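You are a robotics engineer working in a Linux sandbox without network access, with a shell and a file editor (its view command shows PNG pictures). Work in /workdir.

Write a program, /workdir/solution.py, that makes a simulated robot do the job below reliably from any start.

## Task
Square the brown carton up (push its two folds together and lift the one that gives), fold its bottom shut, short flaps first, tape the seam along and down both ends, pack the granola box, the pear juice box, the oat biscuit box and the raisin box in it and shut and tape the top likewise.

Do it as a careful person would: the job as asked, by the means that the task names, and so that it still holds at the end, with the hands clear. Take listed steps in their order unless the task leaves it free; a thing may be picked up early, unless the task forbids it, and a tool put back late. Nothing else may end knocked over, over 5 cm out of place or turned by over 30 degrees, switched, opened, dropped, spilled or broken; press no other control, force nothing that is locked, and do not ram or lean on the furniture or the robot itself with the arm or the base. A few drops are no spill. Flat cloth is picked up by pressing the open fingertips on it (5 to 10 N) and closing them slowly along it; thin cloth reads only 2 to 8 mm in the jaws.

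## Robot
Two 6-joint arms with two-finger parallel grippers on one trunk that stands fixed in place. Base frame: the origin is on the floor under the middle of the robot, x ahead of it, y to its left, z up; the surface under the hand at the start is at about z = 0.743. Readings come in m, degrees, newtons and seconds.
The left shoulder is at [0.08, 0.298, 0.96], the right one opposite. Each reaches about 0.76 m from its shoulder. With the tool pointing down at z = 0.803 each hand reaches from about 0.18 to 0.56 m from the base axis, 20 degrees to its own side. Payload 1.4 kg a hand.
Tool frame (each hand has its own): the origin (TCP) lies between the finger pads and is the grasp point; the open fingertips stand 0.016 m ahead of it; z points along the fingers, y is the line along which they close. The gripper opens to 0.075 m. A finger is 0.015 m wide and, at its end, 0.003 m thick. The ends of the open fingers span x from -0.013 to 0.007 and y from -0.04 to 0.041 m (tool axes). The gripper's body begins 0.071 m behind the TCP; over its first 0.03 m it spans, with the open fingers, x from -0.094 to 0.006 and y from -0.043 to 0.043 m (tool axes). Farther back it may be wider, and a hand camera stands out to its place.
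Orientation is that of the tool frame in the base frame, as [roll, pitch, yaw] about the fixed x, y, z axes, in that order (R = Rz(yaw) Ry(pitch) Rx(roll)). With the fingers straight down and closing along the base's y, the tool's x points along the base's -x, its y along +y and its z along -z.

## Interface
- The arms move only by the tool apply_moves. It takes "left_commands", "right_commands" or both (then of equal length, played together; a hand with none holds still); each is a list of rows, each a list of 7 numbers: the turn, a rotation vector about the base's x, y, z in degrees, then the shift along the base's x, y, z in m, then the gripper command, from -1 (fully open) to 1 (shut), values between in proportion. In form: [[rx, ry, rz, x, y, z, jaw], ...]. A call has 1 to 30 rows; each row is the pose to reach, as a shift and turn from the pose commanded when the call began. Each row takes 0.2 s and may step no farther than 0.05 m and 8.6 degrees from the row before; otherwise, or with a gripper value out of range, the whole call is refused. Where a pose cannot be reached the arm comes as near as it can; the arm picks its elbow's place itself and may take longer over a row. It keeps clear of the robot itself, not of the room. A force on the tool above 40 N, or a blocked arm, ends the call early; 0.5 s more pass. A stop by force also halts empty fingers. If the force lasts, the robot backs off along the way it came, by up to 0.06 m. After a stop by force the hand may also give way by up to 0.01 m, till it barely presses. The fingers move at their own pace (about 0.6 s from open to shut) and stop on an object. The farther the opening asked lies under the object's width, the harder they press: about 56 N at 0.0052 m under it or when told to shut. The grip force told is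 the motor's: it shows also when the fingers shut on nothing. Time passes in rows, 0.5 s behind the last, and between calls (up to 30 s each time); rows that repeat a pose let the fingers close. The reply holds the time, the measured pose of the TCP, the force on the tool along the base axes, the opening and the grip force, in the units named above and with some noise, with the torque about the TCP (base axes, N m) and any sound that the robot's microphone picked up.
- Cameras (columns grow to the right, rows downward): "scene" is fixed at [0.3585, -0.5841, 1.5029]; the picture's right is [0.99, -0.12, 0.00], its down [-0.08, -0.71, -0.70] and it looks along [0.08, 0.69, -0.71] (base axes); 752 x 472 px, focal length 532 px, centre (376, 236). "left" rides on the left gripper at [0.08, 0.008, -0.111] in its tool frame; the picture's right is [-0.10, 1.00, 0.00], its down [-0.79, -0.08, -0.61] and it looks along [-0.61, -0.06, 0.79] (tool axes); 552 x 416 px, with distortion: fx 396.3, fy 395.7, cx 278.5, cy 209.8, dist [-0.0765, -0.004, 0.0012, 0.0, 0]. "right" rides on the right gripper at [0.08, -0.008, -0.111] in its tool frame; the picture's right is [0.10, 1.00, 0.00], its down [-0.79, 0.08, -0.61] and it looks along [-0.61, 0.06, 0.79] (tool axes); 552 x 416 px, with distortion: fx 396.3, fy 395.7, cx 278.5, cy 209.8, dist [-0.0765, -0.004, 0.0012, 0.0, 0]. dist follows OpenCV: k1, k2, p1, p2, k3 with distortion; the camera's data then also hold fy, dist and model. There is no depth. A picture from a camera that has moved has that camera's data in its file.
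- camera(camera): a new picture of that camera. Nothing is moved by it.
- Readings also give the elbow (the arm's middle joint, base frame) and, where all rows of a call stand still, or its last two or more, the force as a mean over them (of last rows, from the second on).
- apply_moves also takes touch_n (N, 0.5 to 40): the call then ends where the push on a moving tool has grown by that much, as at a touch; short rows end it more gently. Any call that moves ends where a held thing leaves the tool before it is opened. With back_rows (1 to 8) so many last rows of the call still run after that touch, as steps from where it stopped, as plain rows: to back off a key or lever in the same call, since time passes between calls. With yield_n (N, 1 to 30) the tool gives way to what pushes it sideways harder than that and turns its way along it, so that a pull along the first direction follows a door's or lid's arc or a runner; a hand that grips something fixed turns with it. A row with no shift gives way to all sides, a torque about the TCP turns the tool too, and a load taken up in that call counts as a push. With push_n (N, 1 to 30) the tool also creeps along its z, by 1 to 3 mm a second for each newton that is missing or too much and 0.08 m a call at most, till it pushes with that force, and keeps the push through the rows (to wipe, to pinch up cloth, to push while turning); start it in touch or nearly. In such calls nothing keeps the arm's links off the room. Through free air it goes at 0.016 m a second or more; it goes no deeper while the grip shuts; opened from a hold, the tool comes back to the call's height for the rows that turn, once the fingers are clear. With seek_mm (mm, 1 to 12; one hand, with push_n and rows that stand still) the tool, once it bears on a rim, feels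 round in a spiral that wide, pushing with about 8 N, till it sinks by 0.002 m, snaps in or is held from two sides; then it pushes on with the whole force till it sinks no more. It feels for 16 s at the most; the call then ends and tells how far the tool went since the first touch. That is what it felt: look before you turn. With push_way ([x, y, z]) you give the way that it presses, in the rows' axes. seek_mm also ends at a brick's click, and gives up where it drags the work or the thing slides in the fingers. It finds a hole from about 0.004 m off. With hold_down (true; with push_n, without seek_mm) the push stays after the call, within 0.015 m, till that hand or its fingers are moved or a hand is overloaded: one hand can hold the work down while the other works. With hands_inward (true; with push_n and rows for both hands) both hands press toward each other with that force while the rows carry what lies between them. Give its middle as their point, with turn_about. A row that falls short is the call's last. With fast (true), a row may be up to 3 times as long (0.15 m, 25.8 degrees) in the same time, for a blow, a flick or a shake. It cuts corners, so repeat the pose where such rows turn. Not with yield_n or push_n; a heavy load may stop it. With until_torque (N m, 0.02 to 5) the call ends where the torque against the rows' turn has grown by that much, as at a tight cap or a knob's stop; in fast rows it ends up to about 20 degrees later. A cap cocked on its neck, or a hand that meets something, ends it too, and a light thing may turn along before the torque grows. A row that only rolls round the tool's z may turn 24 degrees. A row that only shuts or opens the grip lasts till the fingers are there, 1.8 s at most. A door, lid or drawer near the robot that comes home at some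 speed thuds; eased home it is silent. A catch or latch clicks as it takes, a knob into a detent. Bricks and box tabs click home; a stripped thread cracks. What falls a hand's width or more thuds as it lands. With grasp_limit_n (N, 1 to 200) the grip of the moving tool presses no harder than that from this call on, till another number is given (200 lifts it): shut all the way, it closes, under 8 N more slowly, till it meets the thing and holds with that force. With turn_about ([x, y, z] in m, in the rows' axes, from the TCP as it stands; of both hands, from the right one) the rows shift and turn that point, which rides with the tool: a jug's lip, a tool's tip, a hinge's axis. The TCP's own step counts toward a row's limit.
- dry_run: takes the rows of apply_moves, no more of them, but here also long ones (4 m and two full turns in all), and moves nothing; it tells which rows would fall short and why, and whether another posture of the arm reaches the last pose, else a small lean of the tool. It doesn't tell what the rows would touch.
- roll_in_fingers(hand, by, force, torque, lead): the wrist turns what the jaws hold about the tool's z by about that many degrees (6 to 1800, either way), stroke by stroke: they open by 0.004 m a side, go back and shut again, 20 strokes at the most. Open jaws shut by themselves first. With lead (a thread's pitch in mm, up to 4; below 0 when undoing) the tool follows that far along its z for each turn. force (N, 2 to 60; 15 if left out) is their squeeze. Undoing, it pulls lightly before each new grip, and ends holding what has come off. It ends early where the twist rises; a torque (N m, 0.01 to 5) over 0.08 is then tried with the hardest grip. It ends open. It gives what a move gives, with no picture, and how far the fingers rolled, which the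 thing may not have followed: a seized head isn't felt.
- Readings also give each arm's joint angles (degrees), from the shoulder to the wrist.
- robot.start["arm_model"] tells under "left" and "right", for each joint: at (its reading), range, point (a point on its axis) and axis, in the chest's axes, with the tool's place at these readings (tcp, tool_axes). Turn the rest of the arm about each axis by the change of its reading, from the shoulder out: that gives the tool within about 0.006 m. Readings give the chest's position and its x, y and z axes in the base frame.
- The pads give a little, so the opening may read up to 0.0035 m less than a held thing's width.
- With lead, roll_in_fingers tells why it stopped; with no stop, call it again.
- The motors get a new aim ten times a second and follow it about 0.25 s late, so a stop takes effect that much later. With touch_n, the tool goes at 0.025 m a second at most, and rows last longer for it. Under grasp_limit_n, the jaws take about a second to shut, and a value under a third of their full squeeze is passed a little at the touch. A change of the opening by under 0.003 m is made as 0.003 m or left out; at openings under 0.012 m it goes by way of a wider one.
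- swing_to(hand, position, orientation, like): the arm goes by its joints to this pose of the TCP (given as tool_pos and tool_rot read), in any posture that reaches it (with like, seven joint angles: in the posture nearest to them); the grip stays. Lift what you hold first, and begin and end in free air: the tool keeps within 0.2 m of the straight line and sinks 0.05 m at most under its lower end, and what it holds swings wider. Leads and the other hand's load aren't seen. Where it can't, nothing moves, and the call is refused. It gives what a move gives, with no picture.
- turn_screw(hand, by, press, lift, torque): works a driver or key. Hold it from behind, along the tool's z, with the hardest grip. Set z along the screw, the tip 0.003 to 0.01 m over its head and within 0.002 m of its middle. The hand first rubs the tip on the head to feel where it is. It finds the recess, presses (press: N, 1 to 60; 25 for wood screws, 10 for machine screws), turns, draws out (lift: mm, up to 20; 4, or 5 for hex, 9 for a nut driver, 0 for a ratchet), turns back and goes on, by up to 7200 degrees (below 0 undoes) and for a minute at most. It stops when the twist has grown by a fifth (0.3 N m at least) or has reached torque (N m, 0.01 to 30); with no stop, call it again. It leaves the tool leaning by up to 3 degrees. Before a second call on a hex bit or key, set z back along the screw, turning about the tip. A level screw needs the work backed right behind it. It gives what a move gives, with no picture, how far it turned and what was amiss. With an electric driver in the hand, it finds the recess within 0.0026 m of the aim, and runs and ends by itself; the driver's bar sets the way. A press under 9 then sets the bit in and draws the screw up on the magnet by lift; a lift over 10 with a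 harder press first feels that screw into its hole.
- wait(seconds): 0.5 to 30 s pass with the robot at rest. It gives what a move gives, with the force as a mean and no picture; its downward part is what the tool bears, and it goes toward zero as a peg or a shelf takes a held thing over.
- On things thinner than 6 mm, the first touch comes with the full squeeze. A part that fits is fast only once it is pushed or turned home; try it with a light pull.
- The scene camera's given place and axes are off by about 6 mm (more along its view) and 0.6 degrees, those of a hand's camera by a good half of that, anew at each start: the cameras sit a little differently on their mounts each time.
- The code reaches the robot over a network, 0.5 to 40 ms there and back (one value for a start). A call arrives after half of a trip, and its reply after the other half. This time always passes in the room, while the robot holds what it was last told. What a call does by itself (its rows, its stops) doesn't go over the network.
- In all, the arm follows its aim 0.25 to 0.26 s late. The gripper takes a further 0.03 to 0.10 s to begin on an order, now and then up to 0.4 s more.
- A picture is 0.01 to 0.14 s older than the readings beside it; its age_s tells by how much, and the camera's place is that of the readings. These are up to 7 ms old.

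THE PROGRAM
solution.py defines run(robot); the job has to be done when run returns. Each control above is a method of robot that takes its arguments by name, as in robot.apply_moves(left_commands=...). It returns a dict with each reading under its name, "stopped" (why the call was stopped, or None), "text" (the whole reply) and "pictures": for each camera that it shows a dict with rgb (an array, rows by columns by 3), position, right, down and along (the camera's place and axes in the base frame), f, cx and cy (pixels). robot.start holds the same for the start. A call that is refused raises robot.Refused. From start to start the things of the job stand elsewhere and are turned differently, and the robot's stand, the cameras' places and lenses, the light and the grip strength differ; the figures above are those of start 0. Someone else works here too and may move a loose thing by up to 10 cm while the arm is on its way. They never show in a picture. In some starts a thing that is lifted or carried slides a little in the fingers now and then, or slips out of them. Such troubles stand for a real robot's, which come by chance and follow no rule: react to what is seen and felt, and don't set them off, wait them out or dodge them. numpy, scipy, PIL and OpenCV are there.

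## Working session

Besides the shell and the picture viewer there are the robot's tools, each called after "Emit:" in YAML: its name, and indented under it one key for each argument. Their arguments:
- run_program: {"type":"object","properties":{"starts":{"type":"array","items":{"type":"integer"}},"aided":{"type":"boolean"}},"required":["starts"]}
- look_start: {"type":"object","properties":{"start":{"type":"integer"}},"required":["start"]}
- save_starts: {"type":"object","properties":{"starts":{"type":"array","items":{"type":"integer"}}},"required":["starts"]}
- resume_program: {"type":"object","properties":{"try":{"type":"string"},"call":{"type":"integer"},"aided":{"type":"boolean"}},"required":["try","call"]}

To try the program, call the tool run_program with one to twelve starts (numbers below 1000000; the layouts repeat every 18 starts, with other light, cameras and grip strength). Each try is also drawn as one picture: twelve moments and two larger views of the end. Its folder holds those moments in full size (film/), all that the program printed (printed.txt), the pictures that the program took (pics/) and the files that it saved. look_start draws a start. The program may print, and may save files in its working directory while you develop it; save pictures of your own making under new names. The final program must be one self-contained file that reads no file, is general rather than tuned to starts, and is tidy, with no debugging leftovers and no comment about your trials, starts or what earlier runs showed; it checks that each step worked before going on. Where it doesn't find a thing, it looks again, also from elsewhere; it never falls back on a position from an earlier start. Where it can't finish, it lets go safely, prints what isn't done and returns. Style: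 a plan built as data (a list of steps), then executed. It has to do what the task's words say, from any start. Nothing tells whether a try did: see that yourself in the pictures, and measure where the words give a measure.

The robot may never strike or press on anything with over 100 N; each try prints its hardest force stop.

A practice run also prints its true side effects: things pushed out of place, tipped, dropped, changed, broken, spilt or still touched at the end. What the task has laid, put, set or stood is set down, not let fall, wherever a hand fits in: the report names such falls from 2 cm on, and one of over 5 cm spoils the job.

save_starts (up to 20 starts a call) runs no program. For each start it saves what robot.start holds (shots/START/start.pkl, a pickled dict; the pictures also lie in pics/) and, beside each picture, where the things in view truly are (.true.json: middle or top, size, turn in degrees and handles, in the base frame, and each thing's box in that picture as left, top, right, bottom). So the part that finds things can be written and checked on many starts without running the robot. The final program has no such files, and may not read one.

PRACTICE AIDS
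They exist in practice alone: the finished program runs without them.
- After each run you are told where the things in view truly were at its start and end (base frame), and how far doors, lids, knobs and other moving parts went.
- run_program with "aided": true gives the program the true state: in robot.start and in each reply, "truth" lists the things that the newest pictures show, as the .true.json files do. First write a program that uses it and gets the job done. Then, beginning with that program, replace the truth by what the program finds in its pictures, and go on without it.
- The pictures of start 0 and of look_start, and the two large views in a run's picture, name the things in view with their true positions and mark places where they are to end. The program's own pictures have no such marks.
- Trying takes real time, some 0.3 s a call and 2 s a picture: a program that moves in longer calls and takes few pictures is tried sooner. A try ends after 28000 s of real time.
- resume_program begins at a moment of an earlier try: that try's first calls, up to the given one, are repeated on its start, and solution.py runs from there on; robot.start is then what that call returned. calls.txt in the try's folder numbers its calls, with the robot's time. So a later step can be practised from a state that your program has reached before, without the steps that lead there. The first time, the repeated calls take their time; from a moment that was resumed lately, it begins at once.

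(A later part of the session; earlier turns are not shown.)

```bash
cd /workdir && ls && wc -l src/*.py
```

```text
crop.py
dev
ed.py
ends.py
ends2.py
lay.py
lg.sh
mk.py
mont.py
old
out.sh
pics
pv.py
runs
sc.py
shots
show.sh
solution.py
src
src_dbg
src_pre_cal
start0
sum.py
v
   122 src/a_geometry.py
   399 src/b_arm.py
   199 src/c_view.py
   283 src/d_things.py
   114 src/e_carton.py
   146 src/f_bench.py
   107 src/g_shift.py
   171 src/h_square.py
   198 src/i_fold.py
   130 src/j_handle.py
   240 src/k_tape.py
   123 src/l_boxes.py
    73 src/m_station.py
   162 src/n_pack.py
   107 src/y_plan.py
  2574 total
```

```bash
cd /workdir && cat src/n_pack.py src/y_plan.py
```

```text
# ---------------------------------------------------------------- turning the carton over and packing it

def pivot_hold(bench, carton):
    """The room to spare and the hands' aims for tipping the carton on by 90 degrees.

    It hangs between two shut fingertips, off its middle so that its weight helps. Only nearly level fingers hold it.
    """
    shares = np.linspace(0, 1, 9)
    path = [replace(carton, place=carton.place + 0.02 * sin(180 * k) * UP, tip=carton.tip + 90 * k) for k in shares]
    x, z = (0.066, 0.0) if carton.tip < -90 else (0.01, 0.042)
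    cone, dip, roll = combinations(range(-20, 36, 5), (0, 8), range(-90, 31, 30))
    stages, least = [{} for _ in path], min(map(bench.free_round, (path[0], path[-1])))
    for hand, side in SIDE.items():
        aims = [Aim(c.at(x, side * (LENGTH + CARD) / 2, z),
                    slant(c.yaw - side * (90 - cone), dip, -side * (roll + min(60, 120 * k))), -side * c.R[:, 1])
                for c, k in zip(path, shares)]
        tests = aims[::2] + [aim.shifted(-0.03 * aim.force) for aim in (aims[0], aims[-1])]
        spare = bench.robot.comfort(hand, [(aim, bench.surroundings()) for aim in tests], 0.0) - sum(map(slips, aims))
        best = np.argmax(np.minimum(spare, ENOUGH) - (np.abs(cone) + dip) / 30000)
        least = min(least, spare[best])
        for stage, aim in zip(stages, aims):
            stage[hand] = aim[best]
    return least, stages


def turn_over(bench):
    """Turn the carton from its open end onto its taped bottom."""
    robot = bench.robot
    if not bench.carton.based:
        bench.carton = bench.last_seen = Carton(bench.carton.place, bench.carton.yaw, tip=-180.0, skew=0.0, based=True)
    while bench.carton.tip < 0:
        bring_carton(bench, (0.44, -0.04, 0), lambda *case: pivot_hold(*case)[0])
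        start, stages = bench.carton, pivot_hold(bench, bench.carton)[1]
        robot.travel(bench.obstacles(), 0.0, **each(stages[0], lambda aim: aim.shifted(-0.03 * aim.force)))
        robot.settle(*SIDE)
        held = [each(stage, lambda aim: replace(aim, force=9 * aim.force)) for stage in stages]
        robot.follow([stages[0], held[0]], step=0.005, rest=2)
        robot.follow(held[1:-1], step=0.015, turn=6, rest=0)
        bench.carton = replace(start, tip=start.tip + 90)
        robot.follow(held[-1:], step=0.005, rest=2)
        robot.follow([stages[-1], each(stages[-1], lambda aim: aim.shifted(-0.03 * aim.force))], step=0.012)
        bench.look()
        if bench.carton.tip == start.tip:
            raise Failed('the carton has not turned')


SLOTS = [(1, -1), (-1, -1), (1, 1), (-1, 1)]          # the corners of the carton's floor, in the order of filling
SWINGS = (0, -12, -24)                                # how the hand may lean across the carton as it comes in


def in_slot(box, slot):
    """A box in a corner of the carton, in the carton's axes."""
    row, end = slot
    return replace(box, place=vec(0.005 + 0.037 * row, end * (box.size[0] / 2 + 0.011), 1.5 * CARD - HEIGHT / 2), yaw=90 * end)


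def on_table(carton, packed):
    return Thing(packed.name, carton.at(*packed.place), carton.yaw + packed.yaw)


def way_in(carton, box, grasp, swing):
    """Aims that lower a box down the middle of the carton and then bring it into its corner, tilted a little."""
    x, y, _ = box.place
    tilt, aims = 1 if x < 0 else -18, []
    for across, back, rise, lean in ((0, 0.012, HEIGHT + FLAP + 0.02, swing), (0, 0.01, 0.13, swing / 2 - 4),
                                     (0, 0.006, 0.06, -9), (x, 0.003, 0.05, tilt), (x, 0, 0.026 * abs(sin(tilt)), tilt)):
        R = carton.R @ Ry(lean) @ Rz(box.yaw)
        place = carton.at(across, y - np.sign(y) * back, box.place[2] + rise)
        aims.append(Aim(place + turned(R, grasp.p), R @ grasp.R, point=ZERO))
    return aims


def ease_of_packing(bench, carton, box):
    """The room to spare on the way in, for each swing and each grasp."""
    inside = carton.blocks(solid=False) + [replace(on_table(carton, other).blocks()[0], touchable=True)
                                           for other in bench.packed.values()]
    return np.array([bench.robot.comfort('left', [(aim, inside) for aim in way_in(carton, box, box_grasps(box), swing)], 0.06)
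                     for swing in SWINGS])


def room_to_pack(bench, carton):
    bench, spare = bench.imagined(), []
    for slot in SLOTS[len(bench.packed):]:
        box = in_slot(Thing(BOXES[0], ZERO, 0), slot)
        spare.append(ease_of_packing(bench, carton, box).max())
        bench.packed = {**bench.packed, slot: box}
        if spare[-1] < 0:
            break
    return 2 * min(spare)


def share_inside(bench, name):
    """The share of the carton's floor on which a box's colour shows from above."""
    carton = bench.carton
    side, swivel = combinations((-90, 90), (0, -20, 20))
    R = slant(carton.yaw + side + swivel, 120)
    aims = Aim(carton.at(0, 0, 0.31) - R @ CAMERA, R, point=ZERO)
    spare = bench.robot.comfort('left', [(aims, bench.surroundings())], FULL_OPENING)
    bench.robot.travel(bench.obstacles(), FULL_OPENING, left=aims[np.argmax(np.minimum(spare, ENOUGH))], right=bench.resting('right'))
    view = bench.view('left')
    x, y = combinations(np.linspace(-0.45, 0.45, 40), np.linspace(-0.47, 0.47, 56))
    return looks_like(name, sample(view.tones, view.project(carton.at(x * WIDTH, y * LENGTH, -0.015))[None]), SHADED_COLOUR).mean()


def account_for(bench, name, let_go_inside):
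    """Note a box that has left the jaws as packed, unless it lies on the table or is lost; tells whether it is packed."""
    if share_inside(bench, name) > 0.008 or (not bench.search(name) and let_go_inside):
        bench.packed[name] = in_slot(bench.things.pop(name), SLOTS[len(bench.packed)])
    return name in bench.packed


def put_in(bench, box, way):
    """Take a held box along a way into the carton, let it go there and draw the hand out."""
    robot, carton = bench.robot, bench.carton
    robot.travel(bench.surroundings(box.name) + carton.blocks(solid=False), pace=0.8, left=way[0])
    robot.settle('left')
    robot.move(step=0.015, turn=4, left=way[1:-1])
    robot.settle('left')
    lower(robot, 'left', way[-1])
    if robot.place('left')[2] > way[-1].p[2] + 0.018:
        off_the_wall = -0.012 * np.sign(box.place[1]) * carton.R[:, 1]
        robot.move(step=0.01, left=way[-2].shifted(off_the_wall))
        lower(robot, 'left', way[-1].shifted(off_the_wall))
    if norm(robot.place('left') - robot.aim('left').p) > 0.03:
        raise Failed(f'the {box.name} does not get down into the carton')
    let_go(bench, box.name, box.size[1] + 0.009)
    robot.move(step=0.02, left=way[-2::-1])


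def pack_a_box(bench):
    """Pack whichever box is the easiest to take."""
    robot = bench.robot
    if not bench.loose_boxes():
        return
    bring_carton(bench, (0.41, -0.03, -40), room_to_pack)
    carton, slot = bench.carton, SLOTS[len(bench.packed)]
    inside = {box.name: ease_of_packing(bench, carton, in_slot(box, slot)) for box in bench.loose_boxes()}

    def best_grasp(*boxes):
        ways = [way for box in boxes for way in both_ways(box)]
        spare = np.array([np.minimum(ease_of_grasps(bench, way), inside[way.name]) for way in ways])
        awkward = (np.abs(SWINGS)[:, None] + np.abs(BOX_LEAN - 30) - 400 * BOX_OFFSET) / 30000
        way, swing, grasp = np.unravel_index(np.argmax(spare - awkward), spare.shape)
        return (ways[way], box_grasps(ways[way])[grasp], SWINGS[swing]) if spare.max() > 0.003 else None

    if not best_grasp(*bench.loose_boxes()):
        if not any(move_box(bench, name, best_grasp) for name in inside):
            shift_carton(bench, carton.moved(-0.15 * bench.table.R[:, 1]))
            move_box(bench, bench.loose_boxes()[0].name, lambda moved: moved.place[1] > 0.14)
            raise Failed('the carton was in the way of a box')
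        bench.look()
        if miss_between(bench.carton, carton) > 0.025 or not best_grasp(*bench.loose_boxes()):
            raise Failed('the carton has been moved')
    box, grasp, swing = best_grasp(*bench.loose_boxes())
    bench.things[box.name] = box
    pick_up(bench, 'left', box.name, grasp)
    put_in(bench, in_slot(box, slot), way_in(bench.carton, in_slot(box, slot), grasp, swing))
    if not account_for(bench, box.name, True):
        raise Failed(f'the {box.name} is not in the carton')
    bench.look()


# ---------------------------------------------------------------- the plan

ATTEMPTS = 10
MOST_DARING = 0.012       # about as much as the balls that cover an arm stand off it


def back_off(bench, hand):
    """Draw a hand out of whatever it is at, always toward more room."""
    robot = bench.robot
    obstacles = bench.surroundings(*bench.held) + (bench.carton.blocks(solid=False) if bench.carton else [])
    aims = [robot.aim(hand).shifted(ZERO)]
    ways = unit(vec(*combinations((-1, 0, 1), (-1, 0, 1), (0.1, 1))))
    for _ in range(8):
        options = aims[-1].shifted(0.025 * ways)
        spare = robot.comfort(hand, [(options, obstacles, robot.arms[OTHER[hand]].q)])
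        best = np.argmax(spare + 0.01 * ways @ (UP - options.R[:, 2]) - (robot.arms[hand].joints(options)[1] < 0))
        if robot.arms[hand].joints(options[best])[1] < 0:
            break
        aims.append(options[best])
        if spare[best] > 0.055:
            break
    robot.relax(hand)
    robot.move(step=0.012, **{hand: aims})


def recover(bench):
    """After a mishap: draw back, put down what is still held, and find what has moved."""
    robot, carton = bench.robot, bench.carton
    packing = carton and carton.based and not carton.tip
    inside = packing and norm(robot.place('left') - carton.centre) < 0.14 and carton.footprint().distance(robot.place('left')) < 0
    for hand, arm in robot.arms.items():
        if not arm.weight and 0.001 < robot.opening(hand) < 0.045:
            robot.grip(**{hand: robot.opening(hand) + 0.03})
        back_off(bench, hand)
    for name, (hand, grasp) in list(bench.held.items()):
        if robot.opening(hand) > 0.015:
            put_down(bench, hand, grasp, bench.things[name])
        else:
            let_go(bench, name)
            if name in BOXES and packing:
                account_for(bench, name, inside)
            else:
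                bench.search(name)
    if carton:
        unsure = [name for name, angle in carton.flaps.items() if angle < 75 and not carton.tip]
        bench.look(guesses=[carton, carton.sprung()], flaps=unsure)


def look_round(bench):
    bench.survey()


def clear_hands(bench):
    robot = bench.robot
    for name, (hand, _) in list(bench.held.items()):
        lower(robot, hand, robot.aim(hand).shifted((bench.z + 0.02 - robot.aim(hand).tcp[2]) * UP))
        let_go(bench, name)
        back_off(bench, hand)
    robot.travel(bench.obstacles(), FULL_OPENING, **{hand: bench.resting(hand) for hand in SIDE})


PLAN = [('look the table over', look_round),
        ('square the carton up', square_up),
        ('draw the tape gun within reach', draw_gun_near),
        ('stand the carton up, bottom uppermost', stand_up),
        ('fold the short bottom flaps', fold_short_flaps),
        ('fold the long bottom flaps', fold_long_flaps),
        ('tape the bottom', tape_seam),
        ('turn the carton over', turn_over),
        *(('pack a box', pack_a_box) for _ in BOXES),
        ('fold the short top flaps', fold_short_flaps),
        ('fold the long top flaps', fold_long_flaps),
        ('tape the top', tape_seam),
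        ('put the tape gun back', put_gun_back),
        ('draw the hands clear', clear_hands)]


def works(bench, what, action):
    try:
        action(bench)
    except (Failed, ValueError, bench.robot.api.Refused) as mishap:
        print(f'{what}: {mishap}')
        if isinstance(mishap, Cramped):
            bench.robot.daring = min(bench.robot.daring + 0.003, MOST_DARING)
        return False
    return True


def carry_out(bench, what, action):
    bench.robot.daring = 0.0
    for _ in range(ATTEMPTS):
        if works(bench, what, action):
            return True
        if not any(works(bench, 'recover', recover) for _ in range(3)):
            break
    return False


def run(robot):
    bench = Bench(robot)
    for i, step in enumerate(PLAN):
        if not carry_out(bench, *step):
            works(bench, *PLAN[-1])
            print('Not done:', '; '.join(what for what, _ in PLAN[i:-1]))
            return
```

```bash
cd /workdir && cat src/d_things.py
```

```text
# ---------------------------------------------------------------- the things and how they look

LENGTH, WIDTH, HEIGHT, FLAP = 0.244, 0.174, 0.101, 0.085     # the carton, between its creases
CARD = 0.0035
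TABLE_SIZE = vec(0.7, 1.2, 0.2)
FLAT, GUN, LEAFLET = 'flat carton', 'tape gun', 'leaflet'
BOXES = ['granola box', 'pear juice box', 'oat biscuit box', 'raisin box']
SIZE = {'granola box': vec(0.095, 0.055, 0.036), 'pear juice box': vec(0.09, 0.05, 0.036),
        'oat biscuit box': vec(0.10, 0.052, 0.03), 'raisin box': vec(0.07, 0.048, 0.024),
        FLAT: vec(0.41, 0.27, 0.013), GUN: vec(0.307, 0.125, 0.058), LEAFLET: vec(0.42, 0.193, 0.265)}
STANCES = (0, 1, 2), (0, 2, 1), (1, 2, 0)                    # the order of a box's sizes when flat, on its side and on its end
# Parts of the gun as it lies on its side: x runs from the handle to the head, y toward the roll.
HANDLE, HANDLE_SIZE = vec(-0.09, -0.0185, 0.029), vec(0.125, 0.022, 0.026)
ROLL, ROLL_RADIUS, HUB_RADIUS = vec(0.032, 0.0075, 0.029), 0.055, 0.037
ROLLER, ROLLER_RADIUS = vec(0.141, -0.05, 0.029), 0.0125
# Lowest and highest tones, measured from the tone of the table.
COLOUR = {'table': [(-0.45, -0.06, -0.075), (0.3, 0.075, 0.1)],
          'card': [(-1.9, 0.08, 0.05), (0.0, 0.36, 0.5)],
          FLAT: [(-0.85, 0.11, 0.12), (-0.1, 0.27, 0.38)],
          GUN: [(-2, 0.29, -0.16), (0.3, 2, 0.15)],
          'granola box': [(-2, 0.2, 0.66), (0.3, 0.6, 2)],
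          'pear juice box': [(-2, -1, 0.1), (0.3, -0.16, 2)],
          'oat biscuit box': [(-2, -1, -1), (0.3, -0.15, -0.32)],
          'raisin box': [(-2, 0.22, -1.2), (0.3, 1.2, -0.24)]}
SHADED_COLOUR = {**COLOUR, 'granola box': [(-3, 0.3, 0.55), (0.3, 0.8, 2)], 'raisin box': [(-3, 0.33, -1.2), (0.3, 1.2, -0.05)]}


def looks_like(name, tones, colours=COLOUR):
    low, high = colours[name]
    return np.all((tones > low) & (tones < high), axis=-1)


def cuboid(block):
    """The top and the four sides of a block."""
    x, y, z = (block.R * block.size).T
    low = block.centre - (x + y + z) / 2
    return np.array([panel(low + z, x, y), panel(low, x, z), panel(low, y, z), panel(low + y, x, z), panel(low + x, y, z)])


def rim(centre, radius):
    """A level circle, made of narrow panels."""
    corners = [centre + 1.01 * radius * Rz(a)[:, 0] for a in np.linspace(0, 360, 17)]
    return np.array([panel(a, b - a, 0.0005 * np.cross(UP, unit(b - a))) for a, b in zip(corners, corners[1:])])


@dataclass
class Thing:
    """Something that lies on the table; place is the middle of its underside."""
    name: str
    place: np.ndarray
    yaw: float
    stance: tuple = STANCES[0]
    tumbled: bool = False         # whether it may have come to rest on another face

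    @property
    def size(self):
        return SIZE[self.name].take(self.stance)

    def at(self, local):
        return self.place + local @ Rz(self.yaw).T

    def blocks(self):
        R = Rz(self.yaw)
        if self.name == GUN:
            return [Block(self.at(HANDLE), R, HANDLE_SIZE), Block(self.at(ROLL), R, vec(0.1, 0.1, 0.058)),
                    Block(self.at(ROLLER + vec(-0.025, 0.015, 0)), R, vec(0.075, 0.055, 0.058))]
        if self.name == LEAFLET:
            return [Block(self.at(vec(0, -0.02, 0.13)), R @ Rx(-30), vec(0.42, 0.01, 0.305)),
                    Block(self.at(vec(0, 0.04, 0.07)), R, vec(0.36, 0.11, 0.14))]
        return [Block(self.at(UP * self.size / 2), R, self.size)]

    def panels(self):
        if self.name == FLAT:
            return self.at(np.array([panel(vec(-0.205, -0.132, 0.007), vec(0.166, 0, 0.005), 0.264 * EY),
                                     panel(vec(-0.033, -0.1355, 0.013), 0.236 * EX, 0.271 * EY)]))
        if self.name == LEAFLET:
            return self.at(panel(vec(-0.21, -0.0965, 0.003), 0.42 * EX, vec(0, 0.153, 0.26)))[None]
        if self.name == GUN:
            rims = [rim(self.at(ROLL + 0.025 * UP), radius) for radius in (ROLL_RADIUS, HUB_RADIUS)]
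            return np.concatenate([cuboid(self.blocks()[0]), *rims])
        return cuboid(self.blocks()[0])

    def covers(self, points, margin=0.0):
        """Which points of the plan lie on the thing's coloured parts."""
        local = ((points - self.place) @ Rz(self.yaw))[..., :2]
        if self.name == GUN:
            return (np.all(np.abs(local - HANDLE[:2]) < HANDLE_SIZE[:2] / 2 + 0.005 + margin, axis=-1)
                    | (np.linalg.norm(local - ROLL[:2], axis=-1) < HUB_RADIUS + margin))
        return np.all(np.abs(local) < self.size[:2] / 2 + margin, axis=-1)


CELL = 0.005
GRID = np.stack(np.meshgrid(np.arange(-0.1, 1.15, CELL), np.arange(-1.0, 0.9, CELL), 0.0, indexing='ij'), axis=-1)[:, :, 0]


def top_view(views, name, z):
    """For each cell of the plan at height z, the share of the views that see a colour there, and their number."""
    cells = GRID + z * UP
    votes, count = np.zeros((2, *GRID.shape[:2]), np.float32)
    for view in views:
        shown = view.shows(cells)
        votes += shown * looks_like(name, sample(view.tones, view.project(cells)))
        count += shown
    return votes / np.maximum(count, 1), count


def best_overlay(name, inside, around, z, yaws):
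    """The thing laid where its outline best separates the map `inside` from the map `around`."""
    half = int(np.linalg.norm(SIZE[name][:2]) / 2 / CELL) + 6
    local = GRID[:2 * half + 1, :2 * half + 1] - GRID[half, half]
    results = []
    for yaw in yaws:
        thing = Thing(name, ZERO, yaw)
        body = thing.covers(local)
        border = thing.covers(local, 0.025) & ~body
        score = (cv2.filter2D(inside, -1, np.float32(body / body.sum() - 0.5 * border / border.sum()))
                 + cv2.filter2D(around, -1, np.float32(0.5 * border / border.sum() - 0.5 * body / body.sum())))
        results.append((score.max(), Thing(name, GRID.reshape(-1, 3)[score.argmax()] + z * UP, yaw)))
    return max(results, key=lambda result: result[0])


def gun_overlay(views, z):
    return best_overlay(GUN, top_view(views, GUN, z + 0.047)[0], top_view(views, 'table', z + 0.047)[0], z, range(0, 360, 6))


def table_top(evidence, z):
    """The table's outline, laid where it holds the most evidence of being table."""
    marks, results = np.arange(-1.5, 1.5, 0.01), []
    for yaw in range(-50, 51):
        plan = np.histogram2d(*(GRID.reshape(-1, 3) @ Rz(yaw)).T[:2], marks, weights=evidence.ravel())[0]
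        held = cv2.blur(plan, [round(100 * side) for side in TABLE_SIZE[1::-1]])
        middle = vec(*marks[list(np.unravel_index(held.argmax(), held.shape))], z - TABLE_SIZE[2] / 2)
        results.append((held.max(), Block(Rz(yaw) @ middle, Rz(yaw), TABLE_SIZE)))
    return max(results, key=lambda result: result[0])[1]


def patches(view, name, z):
    """Patches of a box's colour that lie on the table: (area, pixel, whether all of it is in view), largest first."""
    mask = cv2.morphologyEx(np.uint8(looks_like(name, view.tones)) * view.free, cv2.MORPH_OPEN, np.ones((2, 2)))
    count, labels = cv2.connectedComponents(cv2.dilate(mask, np.ones((11, 11))))
    found, table = [], looks_like('table', view.tones)
    for label in np.argsort(-np.bincount(labels[mask > 0], minlength=count))[:min(count - 1, 6)]:
        hull = cv2.convexHull(np.argwhere((labels == label) & (mask > 0))[:, ::-1])[:, 0]
        ground = view.at_height(hull, z)
        area = cv2.contourArea(np.float32(ground[:, :2]))
        ring = ground.mean(axis=0) + np.array([Rz(a)[:, 0] for a in range(0, 360, 10)]) * 0.085
        on_table = sample(np.uint8(table), view.project(ring)[None])[0][view.shows(ring)]
        if 0.0006 < area < 0.016 and on_table.sum() > 0.25 * len(on_table) and ground[:, 0].mean() < 0.95:
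            whole = view.shows(view.at_height(hull + 3 * np.sign(hull - hull.mean(axis=0)), z)).all()
            found.append((area, (hull.min(axis=0) + hull.max(axis=0)) / 2, whole))
    return sorted(found, key=lambda patch: -patch[0])


# Standard deviations of a camera's faults: the turn and the shift of its mount, and the offsets of its arm's joints.
FAULTS = {'scene': np.repeat((0.45, 0.0045, 0, 0), 3),
          **dict.fromkeys(SIDE, np.r_[np.repeat((0.25, 0.003), 3), 0.45, 0.8, 0.5, 3, 1.5, 3])}


class Eyes:
    """The three cameras, with what has been learnt of their colour cast and their faults."""

    def __init__(self):
        self.white = {camera: np.zeros(3, np.float32) for camera in FAULTS}
        self.faults = dict.fromkeys(FAULTS, np.r_[np.zeros(6), SAG])

    def adjust(self, view):
        view.place, view.axes = view.given
        view.correct(view.error_from(self.faults[view.camera]))

    def doubt(self, views, shared=0.0):
        """Each view's pose is a little off on its own; `shared` adds a share of the faults that a camera has in all views."""
        own = [np.repeat((0.7, 0.003) if view.camera in SIDE else (0.15, 0.002), 3) for view in views]
        columns = [np.diag(np.concatenate(own)) * (0.4 if shared else 1)]
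        for camera, faults in self.faults.items() if shared else ():
            errors = np.array([[view.error_from(faults + nudge) if view.camera == camera else np.zeros(6) for view in views]
                               for nudge in (0, *np.diag(FAULTS[camera]) / 10)])
            columns.append(10 * shared * (errors[1:] - errors[0]).reshape(12, -1).T)
        return np.hstack(columns)

    def learn_faults(self, views, errors, shared):
        """Put down to the cameras' faults what the errors of their views have in common."""
        unknown = np.linalg.pinv(self.doubt(views, shared)) @ errors.ravel()
        for camera, share in zip(FAULTS, unknown[errors.size:].reshape(-1, 12)):
            self.faults[camera] = self.faults[camera] + shared * FAULTS[camera] * share
        for view in views:
            self.adjust(view)

    def learn_white(self, views, z):
        cells = GRID[80:170:2, 100:260:2].reshape(-1, 3) + z * UP
        for camera in self.white:
            tones = np.vstack([sample(view.tones, view.project(cells)[None])[0][view.shows(cells)]
                               for view in views if view.camera == camera])
            if len(tones) > 100:
                low, high = np.percentile(tones[:, 0], (78, 96))
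                self.white[camera] = np.median(tones[(tones[:, 0] >= low) & (tones[:, 0] <= high)], axis=0)
        for view in views:
            view.tones -= self.white[view.camera]

    def align_on_boxes(self, views, z):
        """Rough places of the boxes, and rough errors of the views, from the middles of their colours."""
        sightings = [(i, name, *found[0][1:]) for i, view in enumerate(views) for name in BOXES
                     if (found := patches(view, name, z + 0.02))]
        names = [name for name in BOXES if any(s[1] == name for s in sightings)]
        first = [np.median([views[i].at_height(pixel, z + 0.02)[:2] for i, n, pixel, _ in sightings if n == name], axis=0)
                 for name in names]
        doubt = self.doubt(views, 1.0)

        def split(x):
            return (dict(zip(names, np.c_[x[doubt.shape[1]:].reshape(-1, 2), [z] * len(names)])),
                    (doubt @ x[:doubt.shape[1]]).reshape(-1, 6))

        def misses(x):
            places, errors = split(x)
            off = np.array([(views[i].project(places[name] + 0.02 * UP, errors[i]) - pixel) / (4 if whole else 20)
                            for i, name, pixel, whole in sightings]).ravel()
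            return np.r_[off / (1 + off ** 2 / 4) ** 0.35, x[:doubt.shape[1]]]

        start = np.r_[np.zeros(doubt.shape[1]), np.ravel(first)]
        return split(optimize.least_squares(misses, start, x_scale='jac', max_nfev=15).x)

    def fit_things(self, views, things, spread=(0.01, 4.0), rise=0.001, shared=0.0):
        """Things moved to where their edges are seen; they rise or sink together."""
        def moved(x):
            return [replace(t, place=t.place + vec(dx, dy, x[0]), yaw=t.yaw + turn)
                    for t, (dx, dy, turn) in zip(things, x[1:].reshape(-1, 3))]

        fit = fit_model(views, lambda x: np.concatenate([t.panels() for t in moved(x)]), np.zeros(1 + 3 * len(things)),
                        [rise] + [spread[0], spread[0], spread[1]] * len(things), self.doubt(views, shared),
                        lambda tones: ~looks_like('table', np.maximum(tones, (-0.4, -9, -9))))
        return moved(fit.values), fit

    def best_of(self, views, guesses, spread, credit=1.0):
        """The best fit from several guesses; that from the first one counts `credit` times as much."""
        results = [self.fit_things(views, [guess], spread) for guess in guesses]
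        merits = [fit.evidence * fit.support for _, fit in results]
        things, fit = results[np.argmax([credit * merits[0], *merits[1:]])]
        return things[0], fit

    def locate(self, views, known, z):
        """A box or the gun, found by its colour and fitted by its edges; None where it is not seen."""
        if known.name == GUN:
            guesses = gun_overlay(views, z)[1:]
        else:
            seen = [view.at_height(pixel, z + 0.02) for view in views for _, pixel, _ in patches(view, known.name, z + 0.02)[:2]]
            places = [p for i, p in enumerate(seen) if all(norm(p - earlier) > 0.012 for earlier in seen[:i])]
            guesses = [replace(known, place=p - 0.02 * UP, yaw=yaw, stance=stance)
                       for p in places for yaw in range(0, 180, 30) for stance in STANCES[:None if known.tumbled else 1]]
        thing, fit = self.best_of(views, [known, *guesses], (0.008, 8), 1.2 if known.name == GUN else 1.0)
        return thing if fit.support > 0.57 and fit.evidence > 5 else None

    def survey(self, views, z):
        """Everything on the table, and the table's outline; learns the cameras' errors on the way."""
        self.learn_white(views, z)
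        places, rough = self.align_on_boxes(views, z)
        self.learn_faults(views, rough, 1.0)
        for shared in (0.6, 0.4):
            things = []
            for name, place in places.items():
                if near := sorted((v for v in views if v.shows(place)), key=lambda v: norm(v.place - place))[:4]:
                    guesses = [Thing(name, place * LEVEL + z * UP, yaw) for yaw in range(0, 180, 30)]
                    things.append(self.best_of(near, guesses, (0.008, 10))[0])
            card, bare = top_view(views, FLAT, z + 0.01)[0], top_view(views, 'table', z)[0]
            score, flat = best_overlay(FLAT, card, bare, z, range(-160, 20, 4))
            if score > 0.5:
                things.append(self.best_of(views, [flat, replace(flat, yaw=flat.yaw + 180)], (0.01, 3))[0])
            if not things:
                return {}, None
            things, fit = self.fit_things(views, things, (0.008, 3), 0.008, shared)
            self.learn_faults(views, fit.errors, shared)
            z = things[0].place[2]
        bare, seen = top_view(views, 'table', z)
        score, gun = gun_overlay(views, z)
        if score > 0.58:
            things.append(self.best_of(views, [gun], (0.008, 5))[0])
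        known = np.any([thing.covers(GRID, 0.0 if thing.name == FLAT else 0.03) for thing in things], axis=0)
        table = table_top(np.where(known, 0.3, (2 * bare - 1) * np.minimum(seen, 2) / 2), z)
        strange = np.float32((1 - bare) * (seen > 0) * ~known * (table.distance(GRID + table.centre * UP) < -0.015))
        score, leaflet = best_overlay(LEAFLET, strange, bare, z, heading(table.R[:, 0]) - vec(82, 90, 98))
        if score > 0.2:
            guesses = [replace(leaflet, place=leaflet.at(vec(x, y, 0))) for x in (-0.06, 0, 0.06) for y in (-0.04, 0)]
            things.append(self.best_of(views, guesses, (0.02, 5))[0])
        return {thing.name: thing for thing in things}, table
```

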